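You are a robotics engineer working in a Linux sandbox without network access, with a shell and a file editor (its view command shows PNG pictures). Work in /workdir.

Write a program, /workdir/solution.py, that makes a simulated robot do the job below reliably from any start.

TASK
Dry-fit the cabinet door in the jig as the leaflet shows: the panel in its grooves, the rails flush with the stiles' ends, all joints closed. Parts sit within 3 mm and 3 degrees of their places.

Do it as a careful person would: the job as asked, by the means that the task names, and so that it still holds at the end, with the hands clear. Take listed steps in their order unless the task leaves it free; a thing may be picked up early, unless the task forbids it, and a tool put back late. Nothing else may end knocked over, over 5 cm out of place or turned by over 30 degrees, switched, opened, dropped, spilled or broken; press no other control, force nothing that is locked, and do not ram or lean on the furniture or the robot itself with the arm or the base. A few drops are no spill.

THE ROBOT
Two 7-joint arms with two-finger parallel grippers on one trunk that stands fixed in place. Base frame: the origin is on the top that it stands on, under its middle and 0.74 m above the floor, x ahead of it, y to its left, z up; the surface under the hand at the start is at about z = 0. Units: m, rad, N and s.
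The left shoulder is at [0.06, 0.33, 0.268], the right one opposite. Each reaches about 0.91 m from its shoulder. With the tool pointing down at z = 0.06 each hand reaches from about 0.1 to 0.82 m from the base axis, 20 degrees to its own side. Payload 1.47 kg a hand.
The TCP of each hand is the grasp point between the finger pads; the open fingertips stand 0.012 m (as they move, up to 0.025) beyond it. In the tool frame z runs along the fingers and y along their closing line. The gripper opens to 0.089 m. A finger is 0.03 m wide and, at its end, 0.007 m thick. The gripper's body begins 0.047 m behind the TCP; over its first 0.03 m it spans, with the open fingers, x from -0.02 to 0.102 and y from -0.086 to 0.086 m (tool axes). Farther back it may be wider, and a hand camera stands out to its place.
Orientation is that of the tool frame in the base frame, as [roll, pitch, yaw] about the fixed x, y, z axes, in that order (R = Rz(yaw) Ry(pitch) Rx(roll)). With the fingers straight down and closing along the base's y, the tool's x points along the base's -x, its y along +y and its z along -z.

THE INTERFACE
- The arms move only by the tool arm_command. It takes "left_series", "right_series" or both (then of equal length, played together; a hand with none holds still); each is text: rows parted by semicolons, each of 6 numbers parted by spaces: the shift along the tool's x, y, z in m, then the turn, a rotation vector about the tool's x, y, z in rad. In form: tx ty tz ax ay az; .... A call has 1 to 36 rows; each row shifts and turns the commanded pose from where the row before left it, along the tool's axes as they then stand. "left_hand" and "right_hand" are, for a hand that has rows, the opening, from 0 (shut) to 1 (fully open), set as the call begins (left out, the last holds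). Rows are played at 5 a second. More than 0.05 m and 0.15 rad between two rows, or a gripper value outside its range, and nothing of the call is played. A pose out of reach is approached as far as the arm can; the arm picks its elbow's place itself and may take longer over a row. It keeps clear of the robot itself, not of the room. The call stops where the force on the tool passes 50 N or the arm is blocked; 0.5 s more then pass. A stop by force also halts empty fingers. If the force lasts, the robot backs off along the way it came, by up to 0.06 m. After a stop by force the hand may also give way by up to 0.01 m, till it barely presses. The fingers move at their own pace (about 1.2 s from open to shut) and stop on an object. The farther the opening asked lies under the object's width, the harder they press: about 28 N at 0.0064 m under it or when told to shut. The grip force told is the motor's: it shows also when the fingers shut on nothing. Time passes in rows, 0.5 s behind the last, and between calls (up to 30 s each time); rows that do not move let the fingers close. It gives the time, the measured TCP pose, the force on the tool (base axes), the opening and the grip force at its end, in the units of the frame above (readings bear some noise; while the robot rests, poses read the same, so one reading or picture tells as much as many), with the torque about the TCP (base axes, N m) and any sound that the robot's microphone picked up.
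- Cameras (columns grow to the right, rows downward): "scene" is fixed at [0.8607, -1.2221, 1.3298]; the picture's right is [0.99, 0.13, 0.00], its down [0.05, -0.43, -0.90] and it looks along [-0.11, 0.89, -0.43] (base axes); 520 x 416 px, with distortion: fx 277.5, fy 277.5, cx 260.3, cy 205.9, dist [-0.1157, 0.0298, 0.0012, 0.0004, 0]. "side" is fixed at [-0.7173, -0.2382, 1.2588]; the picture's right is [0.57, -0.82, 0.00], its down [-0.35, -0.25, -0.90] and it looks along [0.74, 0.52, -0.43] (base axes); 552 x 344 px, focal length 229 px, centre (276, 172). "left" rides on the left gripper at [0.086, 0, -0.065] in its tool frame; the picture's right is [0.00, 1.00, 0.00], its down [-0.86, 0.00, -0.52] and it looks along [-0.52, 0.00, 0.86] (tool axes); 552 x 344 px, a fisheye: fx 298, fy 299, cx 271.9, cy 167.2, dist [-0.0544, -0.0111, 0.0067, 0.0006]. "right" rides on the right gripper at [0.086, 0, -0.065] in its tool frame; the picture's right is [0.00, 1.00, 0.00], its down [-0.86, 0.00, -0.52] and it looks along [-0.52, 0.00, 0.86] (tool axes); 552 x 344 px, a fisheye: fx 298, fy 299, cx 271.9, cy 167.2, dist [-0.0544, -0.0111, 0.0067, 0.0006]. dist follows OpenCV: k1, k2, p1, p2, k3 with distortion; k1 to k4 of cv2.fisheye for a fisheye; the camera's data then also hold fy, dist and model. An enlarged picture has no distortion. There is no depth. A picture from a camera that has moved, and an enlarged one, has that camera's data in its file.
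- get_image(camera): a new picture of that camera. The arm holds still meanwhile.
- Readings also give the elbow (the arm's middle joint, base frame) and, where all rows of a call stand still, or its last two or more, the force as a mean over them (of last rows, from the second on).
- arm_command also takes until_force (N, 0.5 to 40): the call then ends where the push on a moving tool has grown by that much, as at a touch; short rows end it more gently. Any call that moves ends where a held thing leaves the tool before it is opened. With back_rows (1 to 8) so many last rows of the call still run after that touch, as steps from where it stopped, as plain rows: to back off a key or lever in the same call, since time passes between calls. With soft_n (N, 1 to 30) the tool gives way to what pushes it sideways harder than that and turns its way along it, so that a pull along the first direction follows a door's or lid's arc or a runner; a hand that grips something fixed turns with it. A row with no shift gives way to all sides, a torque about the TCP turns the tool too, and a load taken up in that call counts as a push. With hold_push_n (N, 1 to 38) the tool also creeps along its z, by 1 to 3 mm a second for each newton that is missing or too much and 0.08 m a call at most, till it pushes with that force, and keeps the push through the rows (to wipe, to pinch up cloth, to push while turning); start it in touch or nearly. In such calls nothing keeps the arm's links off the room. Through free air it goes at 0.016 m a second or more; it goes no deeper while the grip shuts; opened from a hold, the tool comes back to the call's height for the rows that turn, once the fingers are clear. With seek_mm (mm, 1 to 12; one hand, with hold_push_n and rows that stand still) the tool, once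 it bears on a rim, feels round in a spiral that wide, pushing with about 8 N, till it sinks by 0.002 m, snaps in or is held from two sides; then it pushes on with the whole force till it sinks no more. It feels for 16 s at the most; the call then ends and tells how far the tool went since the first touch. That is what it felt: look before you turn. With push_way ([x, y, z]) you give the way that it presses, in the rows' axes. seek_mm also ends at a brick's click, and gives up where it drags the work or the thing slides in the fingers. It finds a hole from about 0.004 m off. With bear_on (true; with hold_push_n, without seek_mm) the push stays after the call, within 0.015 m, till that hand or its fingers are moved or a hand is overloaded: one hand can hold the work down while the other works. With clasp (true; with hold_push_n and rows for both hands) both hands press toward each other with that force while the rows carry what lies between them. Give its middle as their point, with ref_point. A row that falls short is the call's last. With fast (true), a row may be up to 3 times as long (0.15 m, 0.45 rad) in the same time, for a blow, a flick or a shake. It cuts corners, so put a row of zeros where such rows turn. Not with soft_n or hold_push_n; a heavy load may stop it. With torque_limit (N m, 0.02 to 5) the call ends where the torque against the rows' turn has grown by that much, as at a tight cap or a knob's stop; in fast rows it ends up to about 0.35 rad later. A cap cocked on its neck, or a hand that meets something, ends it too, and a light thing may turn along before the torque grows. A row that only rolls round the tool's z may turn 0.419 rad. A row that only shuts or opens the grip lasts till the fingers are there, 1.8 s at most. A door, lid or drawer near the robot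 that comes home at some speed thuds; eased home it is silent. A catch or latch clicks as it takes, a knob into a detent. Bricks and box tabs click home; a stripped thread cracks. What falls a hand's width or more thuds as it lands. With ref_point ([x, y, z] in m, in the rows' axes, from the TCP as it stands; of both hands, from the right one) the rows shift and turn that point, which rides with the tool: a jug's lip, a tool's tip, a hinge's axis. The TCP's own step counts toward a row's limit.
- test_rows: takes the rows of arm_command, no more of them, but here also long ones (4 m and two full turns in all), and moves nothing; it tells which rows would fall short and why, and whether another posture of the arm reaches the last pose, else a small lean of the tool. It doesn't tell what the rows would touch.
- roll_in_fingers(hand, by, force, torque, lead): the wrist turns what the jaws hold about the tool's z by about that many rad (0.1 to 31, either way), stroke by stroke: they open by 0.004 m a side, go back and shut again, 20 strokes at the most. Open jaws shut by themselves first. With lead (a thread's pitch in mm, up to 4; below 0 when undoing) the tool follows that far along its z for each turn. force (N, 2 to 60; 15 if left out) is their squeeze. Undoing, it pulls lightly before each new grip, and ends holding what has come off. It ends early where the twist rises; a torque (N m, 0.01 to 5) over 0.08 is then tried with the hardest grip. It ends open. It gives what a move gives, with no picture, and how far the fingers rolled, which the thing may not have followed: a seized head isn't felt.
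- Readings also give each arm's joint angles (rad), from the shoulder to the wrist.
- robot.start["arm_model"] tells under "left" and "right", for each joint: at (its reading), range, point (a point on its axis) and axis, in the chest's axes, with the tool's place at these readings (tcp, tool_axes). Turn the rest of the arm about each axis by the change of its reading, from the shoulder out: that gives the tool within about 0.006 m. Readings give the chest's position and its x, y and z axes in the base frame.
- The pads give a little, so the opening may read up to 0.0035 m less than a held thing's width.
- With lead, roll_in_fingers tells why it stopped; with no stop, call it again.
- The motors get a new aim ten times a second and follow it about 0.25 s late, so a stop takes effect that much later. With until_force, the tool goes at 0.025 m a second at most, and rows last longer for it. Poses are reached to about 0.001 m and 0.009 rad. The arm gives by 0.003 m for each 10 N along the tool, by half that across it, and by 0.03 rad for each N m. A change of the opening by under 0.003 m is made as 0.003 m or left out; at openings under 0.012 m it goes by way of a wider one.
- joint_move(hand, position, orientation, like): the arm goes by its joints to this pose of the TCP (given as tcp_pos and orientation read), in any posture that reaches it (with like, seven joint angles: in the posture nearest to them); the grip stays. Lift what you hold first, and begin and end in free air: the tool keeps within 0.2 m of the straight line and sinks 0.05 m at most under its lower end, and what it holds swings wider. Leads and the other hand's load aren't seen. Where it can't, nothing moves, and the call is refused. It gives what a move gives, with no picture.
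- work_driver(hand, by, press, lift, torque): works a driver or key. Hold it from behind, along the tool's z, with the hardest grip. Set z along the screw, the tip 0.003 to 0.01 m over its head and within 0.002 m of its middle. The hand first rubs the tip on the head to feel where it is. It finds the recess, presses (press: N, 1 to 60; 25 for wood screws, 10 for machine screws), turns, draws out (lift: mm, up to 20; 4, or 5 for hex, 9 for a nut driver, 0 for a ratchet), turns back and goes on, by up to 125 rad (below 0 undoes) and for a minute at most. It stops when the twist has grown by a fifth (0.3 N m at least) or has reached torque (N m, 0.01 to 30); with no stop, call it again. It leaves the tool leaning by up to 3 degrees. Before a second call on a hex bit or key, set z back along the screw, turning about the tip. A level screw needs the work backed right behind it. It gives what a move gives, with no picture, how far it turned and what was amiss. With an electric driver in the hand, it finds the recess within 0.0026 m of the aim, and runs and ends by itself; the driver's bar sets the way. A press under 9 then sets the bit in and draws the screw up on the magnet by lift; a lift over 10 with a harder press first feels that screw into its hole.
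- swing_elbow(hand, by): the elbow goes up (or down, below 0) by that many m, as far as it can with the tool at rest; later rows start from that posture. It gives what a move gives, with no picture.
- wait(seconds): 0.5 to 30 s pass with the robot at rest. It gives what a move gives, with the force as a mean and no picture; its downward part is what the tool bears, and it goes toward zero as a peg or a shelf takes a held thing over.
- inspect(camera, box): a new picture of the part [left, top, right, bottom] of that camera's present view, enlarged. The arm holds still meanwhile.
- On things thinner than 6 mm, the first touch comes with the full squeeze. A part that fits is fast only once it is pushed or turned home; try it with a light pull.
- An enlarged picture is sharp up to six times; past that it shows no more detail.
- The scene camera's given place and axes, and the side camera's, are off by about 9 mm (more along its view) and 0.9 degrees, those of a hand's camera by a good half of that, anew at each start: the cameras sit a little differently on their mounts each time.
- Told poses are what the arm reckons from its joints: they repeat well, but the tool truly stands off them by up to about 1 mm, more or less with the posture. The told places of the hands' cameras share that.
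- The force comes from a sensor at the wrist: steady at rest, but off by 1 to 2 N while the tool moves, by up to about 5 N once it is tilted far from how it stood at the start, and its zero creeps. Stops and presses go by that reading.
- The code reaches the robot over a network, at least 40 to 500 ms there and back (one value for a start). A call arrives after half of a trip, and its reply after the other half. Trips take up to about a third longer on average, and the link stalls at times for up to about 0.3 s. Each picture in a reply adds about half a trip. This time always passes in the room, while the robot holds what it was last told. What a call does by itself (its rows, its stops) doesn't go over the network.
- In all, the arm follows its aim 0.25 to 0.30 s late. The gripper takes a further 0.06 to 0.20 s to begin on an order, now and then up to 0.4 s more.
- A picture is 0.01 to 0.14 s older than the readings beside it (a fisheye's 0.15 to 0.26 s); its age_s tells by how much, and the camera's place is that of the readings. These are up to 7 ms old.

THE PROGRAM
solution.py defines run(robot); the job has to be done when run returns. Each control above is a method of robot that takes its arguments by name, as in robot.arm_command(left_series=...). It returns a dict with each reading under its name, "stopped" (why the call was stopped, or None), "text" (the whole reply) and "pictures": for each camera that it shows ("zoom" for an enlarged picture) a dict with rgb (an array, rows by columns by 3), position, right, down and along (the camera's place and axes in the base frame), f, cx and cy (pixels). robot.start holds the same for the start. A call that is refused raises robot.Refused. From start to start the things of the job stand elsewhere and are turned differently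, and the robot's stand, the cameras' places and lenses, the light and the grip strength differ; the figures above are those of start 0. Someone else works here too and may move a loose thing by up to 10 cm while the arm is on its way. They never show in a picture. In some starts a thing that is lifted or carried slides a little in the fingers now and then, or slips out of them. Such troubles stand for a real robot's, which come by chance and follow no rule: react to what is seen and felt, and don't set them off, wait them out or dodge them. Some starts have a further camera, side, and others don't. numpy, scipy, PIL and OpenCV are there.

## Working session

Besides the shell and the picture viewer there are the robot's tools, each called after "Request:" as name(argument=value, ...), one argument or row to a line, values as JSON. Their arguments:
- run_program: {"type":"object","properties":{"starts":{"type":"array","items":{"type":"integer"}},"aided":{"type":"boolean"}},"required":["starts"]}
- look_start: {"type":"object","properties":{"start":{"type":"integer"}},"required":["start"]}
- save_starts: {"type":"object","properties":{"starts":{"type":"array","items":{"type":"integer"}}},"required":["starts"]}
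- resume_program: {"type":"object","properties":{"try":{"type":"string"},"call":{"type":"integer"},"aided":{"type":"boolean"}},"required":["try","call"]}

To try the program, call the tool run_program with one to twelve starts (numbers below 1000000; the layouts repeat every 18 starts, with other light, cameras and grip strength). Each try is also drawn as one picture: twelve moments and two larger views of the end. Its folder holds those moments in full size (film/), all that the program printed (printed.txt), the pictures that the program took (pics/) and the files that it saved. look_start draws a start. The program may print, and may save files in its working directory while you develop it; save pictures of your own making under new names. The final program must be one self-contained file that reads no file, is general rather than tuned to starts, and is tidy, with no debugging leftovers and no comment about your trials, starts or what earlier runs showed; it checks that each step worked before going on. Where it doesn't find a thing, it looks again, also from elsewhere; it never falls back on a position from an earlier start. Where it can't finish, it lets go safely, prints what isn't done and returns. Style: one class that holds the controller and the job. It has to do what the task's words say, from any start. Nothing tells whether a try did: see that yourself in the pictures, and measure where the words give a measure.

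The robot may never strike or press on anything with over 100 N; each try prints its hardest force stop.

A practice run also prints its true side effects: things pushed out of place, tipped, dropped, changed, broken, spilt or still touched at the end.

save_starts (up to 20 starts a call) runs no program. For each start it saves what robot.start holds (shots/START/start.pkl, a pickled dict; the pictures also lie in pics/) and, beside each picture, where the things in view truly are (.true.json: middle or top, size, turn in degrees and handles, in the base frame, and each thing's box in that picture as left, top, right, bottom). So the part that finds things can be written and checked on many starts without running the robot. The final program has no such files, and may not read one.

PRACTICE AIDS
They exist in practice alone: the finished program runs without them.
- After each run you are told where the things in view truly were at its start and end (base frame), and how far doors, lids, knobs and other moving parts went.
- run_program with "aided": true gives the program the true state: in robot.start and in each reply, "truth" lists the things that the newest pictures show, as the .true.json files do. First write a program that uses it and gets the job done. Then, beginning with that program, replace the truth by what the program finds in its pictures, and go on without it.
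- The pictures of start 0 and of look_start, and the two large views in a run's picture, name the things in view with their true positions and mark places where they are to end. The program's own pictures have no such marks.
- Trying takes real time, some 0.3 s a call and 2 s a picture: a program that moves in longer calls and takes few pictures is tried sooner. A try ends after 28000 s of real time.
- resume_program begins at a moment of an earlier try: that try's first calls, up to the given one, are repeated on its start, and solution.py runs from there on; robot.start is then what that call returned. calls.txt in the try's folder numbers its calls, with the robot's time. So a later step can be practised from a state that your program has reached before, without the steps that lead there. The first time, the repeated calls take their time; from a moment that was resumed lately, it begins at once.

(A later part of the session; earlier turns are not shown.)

```bash
cd /workdir && cat src/70_job.py src/80_run.py src/30_look.py
```

```text
    # ------------------------------------------------------------------ getting ready

    def park(self, hand):
        """Take a hand up and out to its own side."""
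        arm = self.arms[hand]
        if arm.rest is None or self.gaps(hand, arm.rest).min() < 0.03 or not self.allowed(hand, arm.rest[None])[0]:
            places = self.places([0.47, 0.55, 0.63], [1.5 * arm.foot[1]], np.arange(-3, 3, 0.6))
            options = [self.posture_for(hand, place @ frame([0, 0, 0.29], self.DOWN)) for place in places]
            options = [(cost + abs(posture[6]), posture) for posture, cost in options if posture is not None]
            if not options:
                raise RuntimeError(f'the {hand} arm has no room to wait')
            arm.rest = min(options, key=lambda option: option[0])[1]
        if length(arm.rest - self.joints(hand)) > 0.2:
            self.travel(hand, arm.rest)

    def calibrate(self, hand, guess=None):
        """See the jig from all round, which also shows how the camera sits on its mount. Returns the jig's pose."""
        mount, jig, fits = self.arms[hand].mount, Record(shape=self.jig.shape), []
        side, middle = 1 if hand == 'left' else -1, (0.49, 0.03) if guess is None else guess[:2, 3]
        views = self.views_of(hand, [*middle, 0.03], upright=True, offsets=[
            (-0.14, 0, 0.39), (0.01, -0.12 * side, 0.37), (0.17, 0.03 * side, 0.36), (0.01, 0.23 * side, 0.35)])
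        guess = self.find_steel_plate(views) if guess is None else guess
        for shift, first in itertools.product((0, 0.02, -0.02), (0, 5)):
            jig.pose, mount.pose = guess @ frame([shift, 0, 0]), np.eye(4)
            self.adjust([jig], views, [(jig, self.ON_BENCH), (mount, self.ON_MOUNT)],
                        (20, 16, 16, 12, 12, 8, 8, 8, 6, 6, 4, 4, 3, 2, 2)[first:])
            fits.append((self.support(jig, views, self.fitted), jig.pose, mount.pose))
        quality, pose, mount.pose = max(fits, key=lambda fit: fit[0])
        print('calibrate', hand, round(quality, 2), motion(pose)[[0, 1, 5]])  #D
        if quality < 0.55:
            raise RuntimeError(f'the {hand} camera does not show the jig')
        self.bench_views = views
        return pose

    def find_jig(self):
        self.jig.pose = self.calibrate('right')

    def find_leaflet(self):
        views = self.views_of('right', [0.19, 0, 0.14], [(0.33, -0.35, 0.33), (0.45, -0.1, 0.33)])
        places = self.places(np.arange(0.12, 0.27, 0.006), np.arange(-0.13, 0.13, 0.008), np.arange(1.25, 1.9, 0.03))
        self.find(self.leaflet, views, places, [self.jig])
        self.bench_views = self.bench_views[:4] + views

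    def find_wall(self):
        views = self.views_of('right', [0, 0.38, 0.47], [(0.42, -0.36, 0.19), (0.3, -0.5, 0.15)])
        views += self.views_of('right', [0.58, -0.42, 0], [(-0.1, 0.1, 0.45)], half_angle=0.57)
        places = self.places(np.arange(-0.08, 0.08, 0.008), np.arange(0.38, 0.68, 0.008), np.arange(-0.1, 0.1, 0.012))
        self.find(self.wall, self.bench_views + views, places, [self.jig, self.leaflet])

    def find(self, thing, views, places, others):
        seen = Record(shape=thing.shape, pose=None)
        quality = self.search(seen, views, places, self.ON_BENCH, others)
        print('find', thing.name, round(quality, 2), motion(seen.pose)[[0, 1, 5]])  #D
        if quality < 0.4:
            raise RuntimeError(f'the pictures do not show the {thing.name}')
        thing.pose = seen.pose

    def slide_leaflet(self, goal):
        """Take the leaflet by its top edge and carry it just over the bench to another place."""
        def way_to(tool):
            return [frame([0.03, 0, 0.09]) @ tool, frame([-0.006, 0, 0.04]) @ tool, tool]

        start, options = self.leaflet.pose, []
        for along, lean, roll in itertools.product((0, 0.03, -0.03), (0, 0.3, -0.3), (0, np.pi)):
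            grasp = self.SHEET @ frame([along, 0.001, 0.287], [0, np.pi + lean, 0]) @ frame(turn=[0, 0, roll])
            cost = 30 * abs(along)
            for self.leaflet.pose in (goal, start):
                posture, effort = self.posture_for('right', *way_to(self.leaflet.pose @ grasp))
                cost += effort
            options.append((cost, posture, grasp))
        cost, posture, grasp = min(options, key=lambda option: option[0])
        if cost == np.inf:
            raise RuntimeError('the leaflet is in the way of the left arm')
        self.travel('right', posture)
        self.play('right', way_to(start @ grasp), 0.012, opening=0.06)
        self.play('right', [start @ grasp], opening=0)
        up = frame([0, 0, 0.004])
        self.play('right', [up @ start @ grasp, up @ goal @ grasp, goal @ grasp], 0.008)
        self.leaflet.pose = goal
        self.play('right', [goal @ grasp], opening=0.06)
        self.play('right', way_to(goal @ grasp)[::-1], 0.015)
        self.grip('right', 0.089)
        self.persist(self.find_leaflet)
        if length(moved(self.leaflet.pose - goal, self.leaflet.shape.corners)).max() > 0.02:
            raise RuntimeError('the leaflet did not come along')

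    # Postures that sketch the left arm's way: round the stud, between the rod's tip and the mast, up, and forward.
    WAY_OUT = np.array([[0.15, -0.95, -1.1, 1.55, -0.75, 1.75, 1.6], [-0.25, -0.82, -0.8, 1.3, -0.9, 1.8, 1.1],
                        [-0.8, -1.05, -0.2, 1.65, -1.1, 2.05, 0.8], [-0.85, -1.2, 0, 1.7, -0.2, 2.15, 0.85],
                        [-0.9, -1.15, 0.2, 1.78, -0.05, 1.5, 0.85], [-1.45, -1.3, 0.5, 1.72, -0.25, 1.4, 0.8],
                        [-1.78, -1.1, 0.8, 1.6, -0.25, 1.2, 0.5], [-1.75, -0.3, 0.9, 1.48, -0.05, 1.1, 0.25],
                        [-1.2, 0.45, 1.3, 1.48, 0.2, 1.15, 0.1], [-0.6, 0.75, 0.95, 1.35, 0.45, 1.35, 0],
                        [0.2, 0.55, 0.1, 1.2, 0.1, 1.45, 0]])

    def way_out(self):
        """Join the sketched way where that is easiest, and fit it to the room as measured."""
        now = self.joints('left')
        room = [self.gaps('left', self.spaced([now, posture], 0.1)).min() for posture in self.WAY_OUT]
        rest = self.WAY_OUT[np.argmax(np.minimum(room, 0) + 1e-4 * np.arange(len(room))):]
        return self.ease('left', np.vstack([self.explore('left', now, rest[0]), rest[1:]]), 80)

    def free_left_arm(self):
        """Bring the left elbow out from behind the rod. Its shoulder sweeps wide, so the leaflet may have to make way."""
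        home = self.leaflet.pose
        self.park('right')
        self.leaflet.pose = home @ frame([-0.1, 0, 0])
        middles, radii = self.body('left', self.way_out())
        for shift in np.arange(0, 0.13, 0.01):
            self.leaflet.pose = home @ frame([-shift, 0, 0])
            if (self.distance(self.fixtures()[-1], middles) - radii)[:, :2].min() > 0.006:
                break
        aside, self.leaflet.pose = self.leaflet.pose, home
        print('shift', shift)  #D
        if shift:
            self.persist(self.slide_leaflet, aside)
            self.park('right')
        self.follow('left', self.way_out())
        self.park('left')
        if shift:
            self.persist(self.slide_leaflet, home)

    # ------------------------------------------------------------------ the job

    def persist(self, step, *arguments):
        """Take a step, three times at most."""
        for tries_left in (2, 1, 0):
            try:
                return step(*arguments)
            except RuntimeError as trouble:
                if not tries_left:
                    raise
                print(f'Setback: {trouble}.')
                self.relooks += 1

    def get_ready(self):
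        for step in (self.find_jig, self.find_leaflet, self.find_wall):
            self.persist(step)
        if self.joints('left')[1] < 0.05:
            self.free_left_arm()
        for hand in self.arms:
            self.park(hand)
        self.persist(self.calibrate, 'left', self.jig.pose)

    def lay_out_seats(self):
        for seat in self.seats:
            seat.pose = self.jig.pose @ seat.in_jig
            self.note_door(seat, seat.part)

    def fill(self, seat):
        """Bring a part into a seat, for choice the one that stands most nearly as it is needed."""
        parts = [part for part in self.loose if part.kind is seat.kind]
        for part in sorted(parts, key=lambda part: -(seat.pose @ part.kind.alike @ inverse(part.pose))[:, 2, 2].max()):
            self.examine(part)
            if self.apart(part, seat.pose)[0] < 0.0025:
                self.forget(part)
                return self.note_door(seat, part)
            giver, taker, meeting = self.choose_holds(part, seat)
            print(self.robot.n, seat.name, giver and show(giver, part.pose), meeting and show(taker, taker.goal))  #D
            if giver:
                self.fetch(part, giver, taker, meeting)
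                return self.set_in(seat, taker)
        if not any(part.kind is self.panel and self.stand_up(part) or self.drag(part) for part in parts):
            self.loose = []
            raise RuntimeError(f'no {seat.kind.name} can be grasped')
        return self.clear_hands()

    def clear_hands(self):
        """Both hands up, empty and open."""
        hands = [hand for hand, arm in self.arms.items() if arm.rest is not None]
        for hand in sorted(hands, key=lambda hand: self.arms[hand].load is not None):
            self.rise(hand)
            if self.arms[hand].load:
                self.put_down(hand)
            self.grip(hand, 0.089)
            self.park(hand)

    def assemble(self):
        """Fill the seats in their order, and take stock again after each setback."""
        setbacks, upset = 0, False
        for _ in range(25):
            try:
                if upset:
                    self.clear_hands()
                if self.fitted and upset or len(self.fitted) == len(self.seats):
                    self.check_door()
                upset, empty = False, [seat for seat in self.seats if not seat.part]
                if not empty:
                    return
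                self.find_missing_parts()
                self.fill(empty[0])
            except RuntimeError as trouble:
                print(self.robot.n, end=' ')  #D
                print(f'Setback: {trouble}.')
                setbacks, upset, self.relooks = setbacks + 1, True, self.relooks + 1
                if setbacks > 3:  #D
                    raise  #D
                if setbacks > 10:
                    raise

    def run(self):
        try:
            self.get_ready()
            self.lay_out_seats()
            self.assemble()
        except (RuntimeError, self.robot.Refused) as trouble:
            print(f'Giving up: {trouble}.')
        try:
            self.clear_hands()
        except (RuntimeError, self.robot.Refused) as trouble:
            print(f'The hands are not clear: {trouble}.')
        missing = [seat.name for seat in self.seats if not seat.part]
        print(f'Not fitted: {", ".join(missing)}.' if missing else 'The door is dry-fitted.')
    # ------------------------------------------------------------------ looking

    def picture(self, hand, target, half_angle):
        """An enlarged picture from a hand's camera, centred on a point."""
        if self.state is not self.at_rest:
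            self.state = self.at_rest = self.robot.wait(seconds=0.5)
        x, y, z = moved(inverse(self.tool(hand)), np.array([target]))[0] - [0.086, 0, -0.065]
        ray = unit(np.array([y, -0.855 * x - 0.518 * z, -0.518 * x + 0.855 * z]))
        half = min(298 * half_angle, 166)
        middle = np.clip([272, 167] + 298 * np.arccos(ray[2]) * unit(ray[:2]), half, np.array([552, 344]) - half)
        box = [int(v) for v in np.r_[middle - half, middle + half]]
        return self.make_view(hand, self.robot.inspect(camera=hand, box=box)['pictures']['zoom'])

    def aim(self, hand, target, offsets, upright=False):
        """Bring a camera to target + the first offset that it can reach, facing the target. Returns whether it could.

        With upright the camera leads on the far side of the hand, so that views from all round also roll it round.
        """
        now = self.joints(hand)
        for offset in offsets:
            ray = unit(-offset)
            across = unit(np.cross([1e-3, 0, 1], ray))
            facing = frame(target + offset, np.c_[np.cross(across, ray), across, ray])
            best, least = None, np.inf
            for roll in np.arange(-3, 5) * np.pi / 4:
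                tool = facing @ frame(turn=[0, 0, roll]) @ frame(turn=[0, 0.33, 0]) @ frame([-0.086, 0, 0.065])
                posture, cost = self.posture_for(hand, tool)
                if posture is not None:
                    cost += 3 * abs(roll) if upright else length(posture - now)
                    best, least = (posture, cost) if cost < least else (best, least)
            if best is not None:
                self.travel(hand, best)
                return True
        return False

    def change_of_view(self):
        """A turn about the vertical, so that each new look after a failure is from somewhere else."""
        return frame(turn=[0, 0, 0.55 * np.sin(1.9 * self.relooks)])[:3, :3]

    def views_of(self, hand, target, offsets, half_angle=0.5, upright=False):
        """Pictures of a point from about these offsets, as far as the hand gets there."""
        views, spreads = [], np.array([0, 0.1, 0.1, 0.15, 0.15, 0.2, 0.2, 0.25, 0.3, 0.3, 0.4, 0.4])
        for offset in np.array(offsets) @ self.change_of_view():
            near = offset + self.random.normal(0, length(offset), (12, 3)) * [1, 1, 0.4] * spreads[:, None]
            if self.aim(hand, np.array(target, float), near, upright):
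                views.append(self.picture(hand, target, half_angle))
        if len(views) < min(2, len(offsets) - 1):
            raise RuntimeError(f'the {hand} hand cannot get its camera into place')
        return views
```

```bash
cd /workdir && cat src/40_fit.py src/45_find.py
```

```text
    # ------------------------------------------------------------------ measuring

    def make_view(self, hand, picture):
        axes = Rotation.from_matrix(np.c_[picture['right'], picture['down'], picture['along']]).as_matrix()
        tone = cv2.GaussianBlur(np.log(picture['rgb'].astype(np.float32) + 20), (0, 0), 0.8)
        peer = self.OTHER[hand]
        middles, radii = self.body(peer, self.joints(peer))
        balls = np.unique(np.c_[middles[0, :6].reshape(-1, 3), radii[:6].ravel()], axis=0)
        fingers = Record(shape=Record(planes=self.hand(hand).shape.planes[:2]), pose=self.tool(hand))
        return Record(arm=self.arms[hand], told=frame(picture['position'], axes), pose=np.eye(4), tone=tone,
                      focal=picture['f'], centre=np.array([picture['cx'], picture['cy']]) - 0.5,
                      hands=[fingers, self.hand(peer)], balls=balls, edges={})

    @staticmethod
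    def camera(view):
        """Where the camera truly was: as told, corrected for its mount and for this one view."""
        return view.told @ view.arm.mount.pose @ view.pose

    def pixels(self, view, points):
        local = moved(inverse(self.camera(view)), points)
        return view.centre + view.focal * local[..., :2] / np.maximum(local[..., 2:], 1e-3)

    def visible(self, view, points, things):
        """Which points lie in the picture and behind neither these things nor the robot."""
        eye, pixels = self.camera(view)[:3, 3], self.pixels(view, points)
        seen = np.all((pixels > 5) & (pixels < np.array(view.tone.shape[1::-1]) - 6), 1)
        for thing in [*things, *view.hands]:
            seen[seen] = ~self.hidden(thing, eye, points[seen])
        rays, balls = points[seen] - eye, view.balls[:, :3] - eye
        along = unit(rays) @ balls.T
        hit = (length(balls) ** 2 - along ** 2 < view.balls[:, 3] ** 2) & (along > 0) & (along < length(rays)[:, None])
        seen[seen] = ~hit.any(1)
        return seen

    def match(self, view, thing, chosen, reach):
        """For edge points of a thing: the edge's normal in the picture, and offset and strength of the nearest step.

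        Reach and offset count in units of a pixel or, from close by, of the width of an eased edge.
        """
        points = moved(thing.pose, thing.shape.points[chosen])
        pixels = self.pixels(view, points)
        along = unit(self.pixels(view, points + 1e-3 * thing.shape.ways[chosen] @ thing.pose[:3, :3].T) - pixels)
        normal = along[:, ::-1] * [-1, 1]
        slack = np.hypot(0.9, 4e-4 * view.focal / length(points - self.camera(view)[:3, 3]).mean())
        reach = reach * slack
        marks = np.arange(-np.ceil(reach) - 2, np.ceil(reach) + 3)
        grid = (pixels[:, None] + marks[:, None] * normal[:, None]).astype(np.float32)
        along = along[:, None].astype(np.float32)
        profile = sum(cv2.remap(view.tone, grid + k * along, None, cv2.INTER_LINEAR, borderMode=cv2.BORDER_REPLICATE)
                      for k in (-3, -1.5, 0, 1.5, 3)) / 5
        slope = length(profile[:, 2:] - profile[:, :-2]) / 2
        before, at, after = slope[:, :-2], slope[:, 1:-1], slope[:, 2:]
        peak = (at >= before) & (at > after) & (at > 0.012)
        offsets = marks[2:-2] + peak * 0.5 * (before - after) / np.minimum(before - 2 * at + after, -1e-9)
        strength = peak * np.minimum(at / 0.05, 1)
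        best = np.arange(len(points)), (strength * np.exp(-0.5 * (offsets / (0.6 * reach)) ** 2)).argmax(1)
        return normal / slack, offsets[best] / slack, strength[best]

    def adjust(self, things, views, free, reaches, others=()):
        """Shift poses till the things' edges lie on the pictures' edges, looking less far each round.

        free lists (record, leeway of its six degrees of freedom); a record is a thing, a view or a camera mount.
        """
        leeway = np.concatenate([spread for _, spread in free]) + 1e-9
        total = np.zeros(len(leeway))
        for turn, reach in enumerate(reaches):
            if turn % 3 == 0:
                pairs = [(view, thing, self.visible(view, moved(thing.pose, thing.shape.points), [*things, *others]))
                         for view in views for thing in things]
            rows = []
            for view, thing, seen in pairs:
                if not seen.any():
                    continue
                normal, offset, weight = self.match(view, thing, seen, reach)
                into = inverse(self.camera(view)) @ thing.pose
                own = thing.shape.points[seen]
                local = moved(into, own)
                slope = np.c_[normal, -np.sum(normal * local[:, :2], 1) / local[:, 2]] * view.focal / local[:, 2:]
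                by_thing = np.c_[slope @ into[:3, :3], np.cross(own, slope @ into[:3, :3])]
                by_camera = -np.c_[slope, np.cross(local, slope)]
                blocks = [by_thing if who is thing else by_camera * (who is view or who is view.arm.mount)
                          for who, _ in free]
                rows.append(np.column_stack([*blocks, offset, weight]))
            if not rows:
                return
            rows = np.vstack(rows)
            slopes, offsets, step = rows[:, :-2], rows[:, -2], np.zeros(len(leeway))
            for width in (1, 0.5, 0.3, 0.25):
                weighted = slopes.T * rows[:, -1] ** 2 / (1 + ((offsets - slopes @ step) / (width * reach)) ** 2)
                weighted /= reach ** 2
                step = np.linalg.solve(weighted @ slopes + np.diag(leeway ** -2.0),
                                       weighted @ offsets - total / leeway ** 2)
            total += step
            for (who, _), change in zip(free, step.reshape(-1, 6)):
                who.pose = who.pose @ frame(change[:3], change[3:])

    def support(self, thing, views, others=()):
        """The share of a thing's visible edges that the pictures bear out; short edges count for more than their length."""
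        hits, counts = np.zeros(3), np.full(3, 2.0)
        for view in views:
            seen = self.visible(view, moved(thing.pose, thing.shape.points), [thing, *others])
            if seen.any():
                _, offset, strength = self.match(view, thing, seen, 3)
                hits += strength * np.exp(-0.5 * (offset / 1.2) ** 2) @ thing.shape.ways[seen] ** 2
                counts += np.sum(thing.shape.ways[seen] ** 2, 0)
        return np.average(hits / counts, weights=np.sqrt(counts - 1.9))

    @staticmethod
    def edge_map(view, blur):
        """At half size and for eight directions: how near a pixel is to an edge that runs that way."""
        if blur not in view.edges:
            gx, gy = (cv2.Sobel(view.tone, cv2.CV_32F, k, 1 - k, scale=1 / 8) for k in (1, 0))
            xx, xy, yy = (cv2.GaussianBlur((a * b).sum(2), (0, 0), 1) for a, b in ((gx, gx), (gx, gy), (gy, gy)))
            angle, strength = np.arctan2(-2 * xy, yy - xx), np.sqrt(np.hypot(2 * xy, yy - xx))
            ridge = cv2.Canny((gx * 4000).astype(np.int16), (gy * 4000).astype(np.int16), 36, 60, L2gradient=True) > 0
            maps = []
            for k in range(8):
                aligned, nearness = ridge & (np.cos(angle - k * np.pi / 4) > 0.8), 0
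                for level in (0.015, 0.04):
                    away = cv2.distanceTransform(np.uint8(~(aligned & (strength > level))), cv2.DIST_L2, 3)[::2, ::2]
                    nearness = nearness + 0.5 * np.exp(-0.5 * np.minimum(away / blur, 9) ** 2)
                maps.append(np.pad(nearness[1:-1, 1:-1], 1))
            view.edges[blur] = np.array(maps)
        return view.edges[blur]

    def on_edges(self, view, points, ways, blur):
        """How well edge points with their directions fall on the picture's edges, from 0 to 1."""
        edges, pixels = self.edge_map(view, blur), self.pixels(view, points)
        along = self.pixels(view, points + 1e-3 * ways) - pixels
        direction = np.rint(np.arctan2(along[..., 1], along[..., 0]) * 8 / np.pi).astype(int) % 8
        cell = np.clip(np.rint(pixels / 2), 0, np.array(edges.shape[:0:-1]) - 1).astype(int)
        return edges[direction, cell[..., 1], cell[..., 0]]

    @staticmethod
    def places(xs, ys, yaws):
        """A grid of poses on the bench."""
        poses = np.tile([frame(turn=[0, 0, yaw]) for yaw in yaws], (len(xs), len(ys), 1, 1, 1))
        poses[..., 0, 3], poses[..., 1, 3] = np.reshape(xs, (-1, 1, 1)), np.reshape(ys, (-1, 1))
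        return poses.reshape(-1, 4, 4)

    def search(self, thing, views, places, leeway, others=()):
        """Put a thing at the best of these places, or leave it near its own; returns how well the pictures bear it out."""
        usual, scores = Record(shape=thing.shape, pose=places.mean(0) if thing.pose is None else thing.pose), 0
        for view in views:
            seen = self.visible(view, moved(usual.pose, thing.shape.points), [*others] + [usual] * (thing.pose is not None))
            if thing.pose is None:
                seen &= ~self.hidden(Record(shape=thing.shape, pose=np.eye(4)), [0, 0, 9], thing.shape.points)
            sample = self.random.permutation(np.flatnonzero(seen))[:min(seen.sum() // 3, 50)]
            points, ways = thing.shape.points[sample], thing.shape.ways[sample]
            scores = scores + np.concatenate([
                self.on_edges(view, moved(some, points), ways @ some[:, :3, :3].transpose(0, 2, 1), 5).sum(1)
                for some in np.array_split(places, len(places) // 2000 + 1)])
        starts, found = [] if thing.pose is None else [thing.pose], []
        for _ in range(6):
            starts.append(places[scores.argmax()])
            scores[length(moved(places - starts[-1], thing.shape.corners[:8])).max(1) < 0.01] = 0
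        for thing.pose in starts:
            self.adjust([thing], views, [(thing, leeway)], (8, 6, 4, 3, 2, 2), others)
            found.append((self.support(thing, views, others), thing.pose))
        quality, thing.pose = max(found, key=lambda entry: entry[0] + 0.03 * (entry is found[0]))
        return quality

    def find_steel_plate(self, views):
        """The place where two dark grey strips flank a wooden base."""
        grid = np.stack(np.meshgrid(np.arange(0, 1, 0.005), np.arange(-0.6, 0.6, 0.005), 0.008, indexing='ij'), -1)
        steel = 0
        for view in views:
            usual = np.median(view.tone, (0, 1))
            grey = view.tone[..., 0] - view.tone[..., 2] < usual[0] - usual[2] - 0.22
            dark = view.tone[..., 1] < usual[1] - 0.2
            layers = np.dstack([grey & dark, grey]).astype(np.float32)
            steel = steel + cv2.remap(layers, self.pixels(view, grid[:, :, 0]).astype(np.float32), None, cv2.INTER_LINEAR)
        steel = cv2.GaussianBlur(steel, (0, 0), 1)
        places = self.places(np.arange(0.33, 0.68, 0.008), np.arange(-0.25, 0.3, 0.008), np.arange(0, np.pi, 0.05))
        scores = 0
        for y, layer, sign in ((0.06, 0, 1), (-0.06, 0, 1), (0, 1, -1), (0.09, 0, -0.5), (-0.09, 0, -0.5)):
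            cell = np.rint(moved(places, np.linspace([-0.135, y, 0], [0.135, y, 0], 10)) / 0.005).astype(int)
            scores = scores + sign * steel[cell[..., 0], cell[..., 1] + 120, layer].sum(1)
        return places[scores.argmax()]

    # ------------------------------------------------------------------ finding the parts

    def things(self, *but):
        """Everything known to stand on the bench."""
        things = [self.jig, self.leaflet, *self.boards.values(), *self.loose, *self.fitted]
        return [thing for thing in things if thing.pose is not None and not any(thing is other for other in but)]

    def sight_lines(self, view):
        """The straight edges of a picture: their ends in pixels, and the rays through these."""
        grey = np.uint8(np.clip(150 + 130 * (view.tone[..., 1] - np.median(view.tone[..., 1])), 0, 255))
        ends = cv2.createLineSegmentDetector(quant=1.0).detect(grey)[0].reshape(-1, 2, 2)
        camera, ends = self.camera(view), ends[np.argsort(-length(ends[:, 1] - ends[:, 0]))]
        rays = np.dstack([(ends - view.centre) / view.focal, np.ones((len(ends), 2))]) @ camera[:3, :3].T
        off_leaflet = ~self.hidden(self.leaflet, camera[:3, 3], camera[:3, 3] + rays.mean(1))
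        return ends[off_leaflet][:260], rays[off_leaflet][:260]

    def edges_in_space(self, views):
        """Straight edges over the bench that two pictures agree on, best first: [edge, end, 3]."""
        found = []
        for (a, (_, rays)), (b, (ends, far)) in itertools.permutations([(v, self.sight_lines(v)) for v in views], 2):
            eye, planes = self.camera(a)[:3, 3], unit(np.cross(far[:, 0], far[:, 1]))
            ranges = planes @ (self.camera(b)[:3, 3] - eye) / (rays @ planes.T + 1e-12)
            heights = eye[2] + ranges * rays[..., 2:]
            crossing = np.abs(unit(np.cross(rays[:, 0], rays[:, 1])) @ planes.T) < 0.985
            i, j = np.nonzero(crossing & np.all((heights > -0.003) & (heights < 0.17), 1))
            edges, span = eye + ranges[i, :, j, None] * rays[i], ends[j, 1:] - ends[j, :1]
            low, high = np.sort(np.sum((self.pixels(b, edges) - ends[j, :1]) * span, 2) / length(span) ** 2).T
            shared = (np.minimum(high, 1) - np.maximum(low, 0)) / (np.maximum(high, 1) - np.minimum(low, 0))
            found.append(np.c_[edges.reshape(-1, 6), shared][shared > 0.4])
        found = np.vstack(found)
        edges = found[:, :6].reshape(-1, 2, 3)
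        points, ways = np.linspace(edges[:, 0], edges[:, 1], 7)[1:-1], unit(edges[:, 1] - edges[:, 0])
        scores = found[:, 6] + sum(np.minimum(2 * self.on_edges(view, points, ways, 2), 1).mean(0) ** 2 for view in views)
        return edges[np.argsort(-scores)[:3000]]

    @staticmethod
    def corners(edges):
        """Where two edges meet at a right angle: the corner, its three directions and how far both edges reach."""
        middles, ways, spans = edges.mean(1), unit(edges[:, 1] - edges[:, 0]), length(edges[:, 1] - edges[:, 0])
        i, j = np.nonzero((np.abs(ways @ ways.T) < 0.12) & (spans[:, None] > spans) & (cdist(middles, middles) < 0.2))
        apart = middles[j] - middles[i]
        first, second = -np.sum(apart * ways[i], 1), np.sum(apart * ways[j], 1)
        u, v = ways[i] * np.sign(first)[:, None], ways[j] * np.sign(second)[:, None]
        w = unit(np.cross(u, v))
        middle, half = np.abs(np.c_[first, second]), np.c_[spans[i], spans[j]] / 2
        meet = (np.abs(np.sum(apart * w, 1)) < 0.003) & np.all((middle - half > -0.004) & (middle - half < 0.03), 1)
        return (middles[i] - middle[:, :1] * u)[meet], np.stack([u, np.cross(w, u), w], 2)[meet], (middle + half)[meet]

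    @staticmethod
    def level_corners(edges):
        """The same for both ends of each level edge, taken for the top edge of a part that stands or lies."""
        edges = edges[np.abs(unit(edges[:, 1] - edges[:, 0])[:, 2]) < 0.2]
        edges = np.r_[edges, edges[:, ::-1]]
        spans, u = length(edges[:, 1] - edges[:, 0]), unit(edges[:, 1] - edges[:, 0])
        w = unit(np.cross(u, [0, 0, -1]))
        return edges[:, 0], np.stack([u, np.cross(w, u), w], 2), np.c_[spans, spans * np.nan]

    def guesses(self, kind, edges, views):
        """Poses that put a part's corner on one of the edges' corners, the likeliest distinct ones."""
        origins, ways, spans = map(np.concatenate, zip(self.corners(edges), self.level_corners(edges)))
        poses = []
        for order, side in itertools.product(itertools.permutations(range(3)), (1, -1)):
            size = kind.size[list(order)]
            fits = ~np.any((spans > size[:2] + 0.005) | (spans < 0.3 * size[:2]), 1)
            some = np.tile(np.eye(4), (fits.sum(), 1, 1))
            some[:, :3, order] = ways[fits]
            some[:, :3, 1] *= np.linalg.det(some)[:, None]
            some[:, :3, 3] = origins[fits] + ways[fits] @ (size * [1, 1, side] / 2)
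            poses.append(some)
        poses = np.concatenate(poses)
        poses = poses[poses[:, 2, 3] - np.abs(poses[:, 2, :3]) @ kind.size / 2 > -0.006]
        cells = np.c_[poses[:, :3, 3] / 0.003, np.abs(poses[:, :3, :3]).reshape(-1, 9) / 0.08].round()
        poses = poses[np.unique(cells, axis=0, return_index=True)[1]]
        signs = np.array([np.roll([along, a, b], axis) for axis in range(3) for a in (1, -1) for b in (1, -1)
                          for along in ((-0.75, -0.25, 0.25, 0.75) if axis != 1 else (0,))])
        points, faces = moved(poses, signs * kind.size / 2), np.trunc(signs)
        along = (faces == 0) @ poses[:, :3, :3].transpose(0, 2, 1)
        scores = 0
        for view in views:
            eyes = moved(inverse(poses), self.camera(view)[None, :3, 3])
            seen = np.any(eyes * faces > kind.size / 2, 2)
            scores = scores + (seen * self.on_edges(view, points, along, 2)).sum(1) / seen.sum(1)
        chosen = []
        while len(chosen) < 8 and scores.max(initial=0) > 0:
            chosen.append(poses[scores.argmax()])
            scores[np.abs(moved(inverse(chosen[-1]), points) / (kind.size / 2 + 0.005)).max((1, 2)) < 1] = 0
        return chosen

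    def redness(self, part, views, others):
        """The share of a part's visible bulk that is redder than the bench, as the door's wood is."""
        points, votes = moved(part.pose, part.shape.filling), [np.zeros(1)]
        for view in views:
            column, row = np.rint(self.pixels(view, points[self.visible(view, points, others)])).astype(int).T
            red = cv2.blur(view.tone[..., 0] - view.tone[..., 1], (5, 5))
            votes.append(np.clip((red[row, column] - np.median(red[::8, ::8])) / 0.04, 0, 1))
        return np.concatenate(votes).mean()

    def settle(self, part, views, starts, reaches):
        """Fit a loose part from each of these poses and keep the best fit. The views give a little, as the arm does."""
        fits, others = [], self.things(part)
        for part.pose in starts:
            self.adjust([part], views, [(part, self.LOOSE)] + [(view, self.IN_VIEW / 4) for view in views], reaches, others)
            fits.append((self.support(part, views, others), part.pose))
            for view in views:
                view.pose = np.eye(4)
        part.quality, part.pose = max(fits, key=lambda fit: fit[0])
        part.quality *= 0.4 + 0.6 * self.redness(part, views, others)

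    def room_between(self, shape, poses, things):
        """The least gap between a shape, at any of these poses, and the things; negative where they overlap."""
        least, poses = 0.05, np.reshape(poses, (-1, 4, 4))
        for thing in things:
            into = inverse(thing.pose) @ poses
            for solid, points in ((thing.shape, moved(into, shape.points)), (shape, moved(inverse(into), thing.shape.points))):
                near = np.all((points > solid.low - 0.02) & (points < solid.high + 0.02), -1)
                least = self.depth(solid, points[near]).min(initial=least)
        return least

    def find_parts(self, views, wanted):
        """Add to the loose parts those of the wanted kinds that the pictures show."""
        edges = self.edges_in_space(views)
        for kind in wanted:
            for thing in self.things():
                edges = edges[self.depth(thing.shape, moved(inverse(thing.pose), edges)).max(1) > 0.0025]
            guesses = self.guesses(kind, edges[:900], views) + [seat.pose for seat in self.seats if seat.kind is kind]
            parts = [Record(kind=kind, shape=kind.shape, pose=pose) for pose in guesses
                     if self.room_between(kind.shape, pose, self.things()) > -0.005]
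            for part in parts:
                self.settle(part, views, part.pose @ kind.confused[:2], (5, 4, 3, 3, 2, 2))
            print('   find', kind.name, sorted([round(float(p.quality), 2) for p in parts])[::-1][:3])  #D
            parts = [part for part in parts if part.quality > 0.5]
            self.loose += sorted(parts, key=lambda part: -part.quality)[:1]

    def find_board(self, hand, views):
        board, side = self.boards[hand], np.arange(0.1, 0.58, 0.007) * (1 if hand == 'left' else -1)
        if board.pose is not None:
            self.adjust([board], views, [(board, self.ON_BENCH)], (8, 6, 4, 3, 2, 2), self.things(board))
        if board.pose is None or self.support(board, views, self.things(board)) < 0.4:
            board.pose, places = None, self.places(np.arange(0.38, 0.62, 0.007), side, np.arange(0, np.pi, 0.06))
            if self.search(board, views, places, self.ON_BENCH, self.things()) < 0.3:
                board.pose = None

    def survey(self, middle):
        """Look over a piece of the bench from four sides; forget what is no longer there and note what is."""
        hand, side = ('left', 1) if middle[1] > 0.1 else ('right', -1)
        self.park(self.OTHER[hand])
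        views = self.views_of(hand, [*middle, 0.03], half_angle=0.55, offsets=[
            (0.03, 0.21 * side, 0.4), (0.22, 0, 0.4), (0.01, -0.22 * side, 0.4), (-0.13, -0.04 * side, 0.44)])
        self.loose = [part for part in self.loose if length(part.pose[:2, 3] - middle) > 0.2]
        if abs(middle[1]) > 0.2:
            self.find_board(hand, views)
        wanted = [self.stile, self.stile, self.panel, self.rail, self.rail]
        for part in self.loose + self.fitted:
            del wanted[[kind is part.kind for kind in wanted].index(True)]
        self.find_parts(views, wanted)

    def find_missing_parts(self):
        """Look for parts that are not accounted for: where one was last seen, then all over the bench."""
        places = [(0.49, 0.37), (0.5, -0.25), (0.5, 0.05), (0.36, 0.3), (0.36, -0.3), (0.56, 0.46), (0.56, -0.4), (0.36, 0)]
        if self.last_seen is not None:
            places.insert(0, np.clip(self.last_seen, (0.36, -0.4), (0.56, 0.46)))
            places.sort(key=lambda place: length(place - self.last_seen))
        for place in places:
            if len(self.loose + self.fitted) < len(self.seats):
                self.survey(place)

    def examine(self, part):
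        """Take a close look at a loose part from three sides, above all for where its groove is."""
        hand, middle = 'left' if part.pose[1, 3] > 0.05 else 'right', part.pose[:3, 3]
        self.park(self.OTHER[hand])
        views = self.views_of(hand, middle, [(0, -0.19, 0.29), (0.17, 0, 0.3), (0, 0.19, 0.29)],
                              half_angle=0.18 + length(part.kind.size))
        before = part.pose  #D
        self.settle(part, views, part.pose @ part.kind.confused, (12, 8, 6, 4, 3, 2, 2))
        print('   examine', part.kind.name, round(part.quality, 2), mm(inverse(before) @ part.pose))  #D
        if part.quality < 0.45:
            self.forget(part)
            raise RuntimeError(f'the {part.kind.name} is no longer where it was')

    def forget(self, part):
        self.loose, self.last_seen = [other for other in self.loose if other is not part], part.pose[:2, 3]
```

```bash
cd /workdir && cat src/50_grasp.py && sed -n 1,215p src/60_handle.py
```

```text
    # ------------------------------------------------------------------ choosing grasps

    def grasps(self, kind):
        """The ways to pinch a part, in its own frame: one list for each turn of the hand."""
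        half, families = kind.size / 2, []
        pad = np.array(list(itertools.product(np.linspace(-0.013, 0.013, 7), [0], np.linspace(-0.033, -0.001, 17))))
        marks = [np.linspace(-h, h, 2 * round(h / np.clip(h / 4, 0.003, 0.02)) + 1) for h in half]
        for axis, angle, roll in itertools.product(np.flatnonzero(half < 0.04), np.arange(24) * np.pi / 12, (1, -1)):
            closing, width = np.eye(3)[axis], kind.size[axis]
            along = frame(turn=angle * closing)[:3, (axis + 1) % 3]
            turn, family = np.c_[np.cross(roll * closing, along), roll * closing, along], []
            for tip in itertools.product(*[[0] if k == axis else marks[k] for k in range(3)]):
                pose, touch = frame(tip - along * self.fingertip(width), turn), moved(frame(tip, turn), pad)
                touch = touch[np.all(np.abs(touch) < half, 1)]
                x, _, z = moved(inverse(pose), kind.shape.points[::3]).T
                if len(touch) > 0.16 * len(pad) and not np.any((z < -0.033) & (x > -0.04) & (x < 0.115)):
                    family.append(Record(pose=pose, width=width, by_faces=axis == 1, touch=touch.mean(0),
                                         cost=2 * len(pad) / len(touch) + along @ tip))
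            families += [family] if family else []
        return families

    def crowding(self, grasp, pose, things):
        """How closely the hand passes the things on its way to a grasp, at the opening that suits best."""
        way = np.array([pose @ grasp.pose @ frame([0, 0, -back]) for back in (0, 0.02, 0.045)])
        shut = [self.room_between(self.hand_shape(grasp.width), way[0], [thing]) for thing in things]
        best = np.inf, grasp.width
        for opening in np.minimum(grasp.width + np.array([0.026, 0.016, 0.008]), 0.089) if min(shut) > 0.001 else ():
            rooms = np.minimum(shut, [self.room_between(self.hand_shape(opening), way, [thing]) for thing in things])
            rooms = np.r_[rooms, (opening - grasp.width) / 2]
            cost = np.sum(np.maximum(0.008 - rooms, 0) ** 2) / 0.002 ** 2
            if rooms.min() > 0.001 and cost < best[0]:
                best = cost, opening
        return best

    def holds(self, part, poses, things, by_faces):
        """The ways in which a hand can come down to the part at each of these poses, the easiest first."""
        holds = []
        for family in part.kind.grasps:
            leans = np.array([np.arccos(np.clip(-(pose @ family[0].pose)[2, 2], -1, 1)) for pose in poses])
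            if leans.max() > 0.9 or (by_faces and not family[0].by_faces):
                continue
            costs = [grasp.cost + (length(poses[-1][:2, :3] @ grasp.touch) / 0.025) ** 2 for grasp in family]
            least, best = np.inf, None
            for k in np.argsort(costs):
                if costs[k] < least:
                    crowding, openings = zip(*(self.crowding(family[k], pose, things) for pose in poses))
                    if costs[k] + sum(crowding) < least:
                        least, best = costs[k] + sum(crowding), dict(grasp=family[k], openings=openings)
            for hand in self.arms if best else ():
                postures, efforts = zip(*(self.posture_for(hand, *self.way_down(part, pose, best['grasp']),
                                                           other=self.arms[self.OTHER[hand]].rest) for pose in poses))
                if sum(efforts) < np.inf:
                    holds.append(Record(hand=hand, postures=postures, **best,
                                        cost=least + 6 * leans @ leans + 0.5 * sum(efforts) + length(postures[0] - postures[-1])))
        return sorted(holds, key=lambda hold: hold.cost)

    def way_down(self, part, pose, grasp):
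        """Two tool poses: with the part lifted clear of all the work, and with the part at this pose."""
        lowest = moved(pose, part.shape.corners)[:, 2].min()
        near_door = length(pose[:2, 3] - self.jig.pose[:2, 3]) < 0.25
        height = max((self.door_height if near_door else 0.11) + 0.035 - lowest, 0.03)
        return [frame([0, 0, height]) @ pose @ grasp.pose, pose @ grasp.pose]

    def meeting(self, part, giver, taker):
        """The postures in which one hand offers a part and the other is about to take it: low, and not over the door."""
        grasps = {hold.hand: hold.grasp.pose for hold in (giver, taker)}
        facing = Rotation.align_vectors([0, 1, 0], grasps['right'][:3, 2] - grasps['left'][:3, 2])[0].as_matrix()
        places = np.array([[0.49, self.jig.pose[1, 3] + y, z] for y in (0, 0.12, -0.12, 0.22, -0.22) for z in (0.2, 0.25, 0.3)])
        risks = 60 * places[:, 2] - 40 * np.minimum(self.distance(self.work_space()[1], places * [1, 1, 0]), 0.12)
        least, best = np.inf, None
        self.arms[giver.hand].load = Record(shape=part.shape, in_hand=inverse(giver.grasp.pose))
        for k, yaw, roll in itertools.product(np.argsort(risks), (0, 0.5, -0.5), np.arange(12) * np.pi / 6):
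            pose = frame(places[k], [0, 0, yaw]) @ frame(turn=[0, roll, 0]) @ frame(turn=facing)
            offer, tool = pose @ giver.grasp.pose, pose @ taker.grasp.pose
            if max(offer[2, 2], tool[2, 2]) > 0.2 or risks[k] + 4 > least:
                continue
            posture, cost = self.posture_for(giver.hand, offer, other=self.arms[taker.hand].rest)
            cost += risks[k] + (0 if posture is None else length(posture - giver.postures[0]))
            if cost < least and self.room_between(self.hand_shape(0.05), tool, self.things()) > 0.03:
                before, effort = self.posture_for(taker.hand, tool @ frame([0, 0, -0.12]), tool, other=posture)
                cost += effort + (0 if before is None else length(before - taker.postures[-1]))
                if cost < least:
                    least, best = cost, (posture, before)
        self.arms[giver.hand].load = None
        return best

    def choose_holds(self, part, seat):
        """How to bring a part to its seat: the hold that lifts it, the hold that sets it in and, if they differ, their meeting."""
        def ranked(*first):
            holds = [Record(goal=seat.pose @ turn, **vars(hold)) for turn in part.kind.alike
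                     for hold in self.holds(part, [*first, seat.pose @ turn], things, True)]
            return sorted(holds, key=lambda hold: hold.cost)

        things = [self.bench, *self.things(part)]
        plans = [(hold.cost, hold, hold) for hold in ranked(part.pose)[:1]]
        takers = ranked() if not plans or plans[0][0] > 30 else []
        for hand in self.arms:
            for taker in [hold for hold in takers if hold.hand == hand][:4]:
                in_the_way = Record(shape=self.hand_shape(taker.openings[0]), pose=part.pose @ taker.grasp.pose)
                givers = [hold for hold in self.holds(part, [part.pose], [in_the_way, *things], False) if hold.hand != hand]
                plans += [(giver.cost + taker.cost + 15, giver, taker) for giver in givers[:2]]
        for _, giver, taker in sorted(plans, key=lambda plan: plan[0]):
            meeting = None if giver is taker else self.meeting(part, giver, taker)
            if giver is taker or meeting:
                return giver, taker, meeting
        return None, None, None

    # ------------------------------------------------------------------ handling parts

    def check_grips(self):
        for hand, arm in self.arms.items():
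            if arm.load and self.state[hand + '_grip_width'] < arm.load.grasp.width - 0.005:
                name, arm.load, self.last_seen = arm.load.kind.name, None, self.tool(hand)[:2, 3]
                raise RuntimeError(f'the {name} slipped out of the {hand} hand')

    def grip(self, hand, opening):
        """Set the fingers and wait for them."""
        self.play(hand, [self.tool(hand)], opening=opening)

    def feel(self, hand, poses, step=0.005, force=8):
        """Move slowly and stop at a touch. Returns whether there was one."""
        return bool(self.play(hand, poses, step, until_force=force))

    def has_room(self, hand, poses):
        """Whether rows from the present posture get through these poses with the arm clear."""
        postures = self.predict(hand, self.joints(hand), self.line([self.tool(hand), *poses]))
        return postures is not None and self.gaps(hand, postures, low=True).min() > 0.006

    def force(self, hand):
        self.state = self.at_rest = self.robot.wait(seconds=0.5)
        return np.array(self.state[hand + '_contact_force'])

    @staticmethod
    def slips(part):
        """The poses to which a part may have slid or swung between the fingers that hold it."""
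        pivot, shifts = frame(part.grasp.touch, part.grasp.pose[:3, :3]), np.linspace(-0.024, 0.024, 13)
        moves = np.tile([frame(turn=[0, angle, 0]) for angle in np.linspace(-0.6, 0.6, 31)], (13, 13, 1, 1, 1))
        moves[..., 0, 3], moves[..., 2, 3] = shifts[:, None, None], shifts[:, None]
        return part.pose @ pivot @ moves.reshape(-1, 4, 4) @ inverse(pivot)

    def sight(self, hand, part):
        """Correct a part's pose by what the hand that is to take it sees."""
        views, others = [self.picture(hand, part.pose[:3, 3], 0.55)], self.things(part)
        before = part.pose  #D
        if self.arms[self.OTHER[hand]].load is part:
            self.search(part, views, self.slips(part), self.LOOSE / 2, others)
        else:
            self.adjust([part], views, [(part, self.AT_HAND)], (8, 6, 4, 3, 2, 2), others)
        print('   sight', hand, round(self.support(part, views, others), 2), mm(inverse(before) @ part.pose))  #D
        if self.support(part, views, others) < 0.45:
            raise RuntimeError(f'the {part.kind.name} is no longer where it was')

    def take(self, part, hold, posture):
        """Go to a part, looking at it on the way, and close the fingers on it."""
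        hand, grasp, back = hold.hand, hold.grasp, frame([0, 0, -0.06])
        self.travel(hand, posture)
        came = [self.tool(hand)]
        try:
            self.sight(hand, part)
            tool = part.pose @ grasp.pose
            if not self.has_room(hand, [tool @ back, tool]) or self.feel(hand, [tool @ back]):
                raise RuntimeError(f'something is in the way to the {part.kind.name}')
            came.append(self.tool(hand))
            self.sight(hand, part)
            tool = part.pose @ grasp.pose
            self.grip(hand, hold.openings[0])
            part.tare = self.force(hand)
            self.feel(hand, [tool @ back, tool], 0.003, 6)
            if length(self.tool(hand)[:3, 3] - tool[:3, 3]) > 0.005:
                raise RuntimeError(f'the fingers do not get round the {part.kind.name}')
            self.grip(hand, 0)
            print('   gripped', self.state[hand + '_grip_width'], self.state[hand + '_contact_force'], mm(inverse(tool) @ self.tool(hand)))  #D
            if not -0.0045 < self.state[hand + '_grip_width'] - grasp.width < 0.003:
                self.grip(hand, hold.openings[0])
                raise RuntimeError(f'the fingers missed the {part.kind.name}')
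        except RuntimeError:
            self.feel(hand, came[::-1], force=20)
            raise
        finally:
            self.forget(part)
        part.grasp, part.in_hand, self.arms[hand].load = grasp, inverse(grasp.pose), part

    def release(self, hand, opening, back):
        """Let go of what a hand holds and draw the fingers off it."""
        self.arms[hand].load = None
        self.grip(hand, opening)
        self.play(hand, [self.tool(hand) @ frame([0, 0, -back])], 0.008)

    def rise(self, hand):
        """Go straight up till the hand and its load are over the work."""
        for _ in range(3):
            middles, radii = self.body(hand, self.joints(hand))
            lifts = np.arange(0, 0.25, 0.005)
            room = np.min([self.distance(box, middles[0, 6] + lifts[:, None, None] * [0, 0, 1]) - radii[6]
                           for box in self.work_space()], (0, 2))
            lift = lifts[np.argmax(room > 0.025)]
            if not lift or not self.feel(hand, [frame([0, 0, lift]) @ self.tool(hand)], force=15):
                return
        raise RuntimeError(f'the {hand} hand is caught')

    def lift(self, hold):
        """Lift the part just gripped, upright so that it does not jam in a slot, and feel that nothing hangs on it."""
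        hand, part = hold.hand, self.arms[hold.hand].load
        across, tool = part.pose[:3, 1], self.tool(hand)
        if abs(across[2]) < 0.25:
            up, lowest = unit([0, 0, 1] - across[2] * across), moved(part.pose, part.shape.corners)[:, 2].min()
            foot = part.pose[:3, 3] - up * (part.pose[2, 3] - lowest - 0.007)
            tool = frame(foot, np.cross(up, [0, 0, 1])) @ frame(-foot) @ tool
        caught = self.feel(hand, [frame([0, 0, 0.001]) @ tool, frame([0, 0, 0.025]) @ tool], force=12)
        weight = (part.tare - self.force(hand))[2]
        print('   weight', part.kind.name, round(weight, 2), caught)  #D
        if caught or weight > 0.9 + 7500 * part.kind.size.prod():
            self.feel(hand, [tool])
            self.release(hand, hold.openings[0], 0.05)
            raise RuntimeError(f'something holds on to the {part.kind.name}')
        self.rise(hand)

    def fetch(self, part, giver, taker, meeting):
        """Pick a part up and, where it needs another grasp, hand it over."""
        self.park(self.OTHER[giver.hand])
        self.take(part, giver, giver.postures[0])
        part.home = part.pose
        self.lift(giver)
        if meeting:
            self.travel(giver.hand, meeting[0])
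            part.pose = self.tool(giver.hand) @ part.in_hand
            self.take(part, taker, meeting[1])
            self.release(giver.hand, giver.openings[0], 0.11)
            self.grip(giver.hand, 0.089)
            self.park(giver.hand)

    def on_bench(self, points, margin):
        x, y, _ = moved(inverse(self.wall.pose), points).T
        return (x < 0.702 - margin) & (y > margin - 1.08) & (y < 0.133 - margin)

    def open_places(self, part, pose):
        """The part's pose shifted to rest on free pieces of the bench, the roomiest and nearest first."""
        spots = self.places(np.arange(0.31, 0.62, 0.02), np.arange(-0.5, 0.66, 0.02), [0])[:, :3, 3]
        shifts = spots[self.on_bench(spots, 0.09)] - [*pose[:2, 3], moved(pose, part.shape.corners)[:, 2].min()]
        taken = np.vstack([moved(thing.pose, thing.shape.points * scale)[:, :2]
                           for thing in self.things(part) for scale in (1, 0.5)])
        room = np.array([cdist((moved(pose, part.shape.filling) + shift)[:, :2], taken).min() for shift in shifts])
        order = np.argsort(0.15 * length(shifts) - np.minimum(room, 0.06))
        return [frame(shift) @ pose for shift in shifts[order[room[order] > 0.028]]]

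    def put_down(self, hand):
        """Set a held part down where it came from, or else on a free piece of the bench."""
        part = self.arms[hand].load
        part.pose, grasp = self.tool(hand) @ part.in_hand, Record(pose=inverse(part.in_hand), width=part.grasp.width)
        for pose in [part.home, *self.open_places(part, part.pose)[:200:4]]:
            crowding, opening = self.crowding(grasp, pose, [self.bench, *self.things()])
            posture, cost = self.posture_for(hand, *self.way_down(part, pose, grasp))
            if crowding + cost < np.inf:
                self.travel(hand, posture)
                self.feel(hand, [frame([0, 0, -0.01]) @ pose @ grasp.pose], 0.003, 5)
                self.last_seen = pose[:2, 3]
                self.release(hand, opening, 0.05)
                return self.rise(hand)
        raise RuntimeError(f'there is no place to put the {part.kind.name} down')

    # ------------------------------------------------------------------ parts that no hand can grasp

    @staticmethod
    def apart(part, pose):
        """How far a part's corners have to go at most to reach a pose, and the like pose for which that is least."""
        poses = pose @ part.kind.alike
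        spans = length(moved(poses - part.pose, part.shape.corners)).max(1)
        return spans.min(), poses[spans.argmin()]

    def strokes(self, part, tools, opening, cost):
        """How either hand can come down, go through these tool poses and rise, touching nothing but the part."""
        high = frame([0, 0, self.door_height + 0.045 - tools[0][2, 3]])
        tools = [high @ tools[0], *tools, frame([0, 0, 0.08]) @ tools[-1]]
        if self.room_between(self.hand_shape(opening), self.line(tools), self.things(part)) < 0.003:
            return []
        found = [(hand, *self.posture_for(hand, *tools, other=self.arms[self.OTHER[hand]].rest)) for hand in self.arms]
        return [Record(hand=hand, posture=posture, cost=cost + effort, opening=opening, tools=tools[1:-1])
                for hand, posture, effort in found if posture is not None]

    def touch_down(self, part, stroke):
        """Begin a stroke: come down till the fingers touch. Returns the force that the hand felt in the air."""
        hand, tool = stroke.hand, stroke.tools[0]
        self.park(self.OTHER[hand])
        self.travel(hand, stroke.posture)
        self.forget(part)
        self.sight(hand, part)
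        if not self.has_room(hand, stroke.tools):
            raise RuntimeError(f'the {hand} arm has no room at the {part.kind.name}')
        self.grip(hand, stroke.opening)
        tare = self.force(hand)
        if not self.feel(hand, [frame([0, 0, 0.006]) @ tool], force=5):
            self.feel(hand, [frame([0, 0, -0.01]) @ tool], 0.001, 3)
        print('   touch', hand, mm(inverse(tool) @ self.tool(hand)), self.force(hand) - tare)  #D
        if self.tool(hand)[2, 3] > tool[2, 3] + 0.004:
            raise RuntimeError(f'something is in the way to the {part.kind.name}')
        return tare

    def presses(self, part):
        """Tool poses, with opening and cost, that set both fingertips on a part's upper face."""
        axis = np.abs(part.pose[2, :3]).argmax()
        up, side = np.eye(3)[axis] * np.sign(part.pose[2, axis]), np.eye(3)[axis - 1]
        face = frame(up * part.kind.size / 2, np.c_[side, np.cross(up, side), up])
        for lean, bearing in itertools.product((0.1, -0.1, 0.45, -0.45, 0.8, -0.8), np.arange(8) * np.pi / 4):
            tips = face @ frame(turn=[0, 0, bearing]) @ frame(turn=[0, np.pi + lean, 0])
            opening = np.clip((part.kind.size / (np.abs(tips[:3, 1]) + 1e-9)).min() - 0.025, 0, 0.08)
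            yield part.pose @ tips @ frame([-0.015 * np.sign(tips[:3, 0] @ -up), 0, -self.fingertip(opening)]), opening, 8 * abs(lean)

    def drag_ways(self, part, flat):
        """Lists of poses that lead a part to where it can be stood up or grasped, or else into the open."""
        goals = [pose for pose in self.open_places(part, flat) if 0.04 < length((pose - flat)[:2, 3]) < 0.3]
        if part.kind is self.panel:
            berths = [berth for berth in self.berths(part)[:22] if self.pivots(part, berth)]
            for berth, along in itertools.product(berths if part.pose is flat else (), (0, 0.07, -0.07)):
                goal = self.apart(part, frame(0.008 * berth.edge[:3, 2]) @ berth.pose)[1]
                turn = motion(goal @ inverse(flat))[3:]
                # A part turns with the fingertips only while it slides, so it goes to and fro meanwhile.
                yield [frame(goal[:3, 3] + berth.edge[:3, :3] @ [along + 0.02 * (-1) ** k, 0, 0.035], turn * share)
                       @ frame(turn=flat[:3, :3]) for k, share in enumerate(np.linspace(0, 1, int(7 * length(turn)) + 2))] + [goal]
            good = sorted(goals, key=lambda pose: length((pose - berths[0].pose)[:3, 3])) if berths else []
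        else:
            good = (pose for pose in goals[:45:3] if self.holds(part, [pose], [self.bench, *self.things(part)], False))
```

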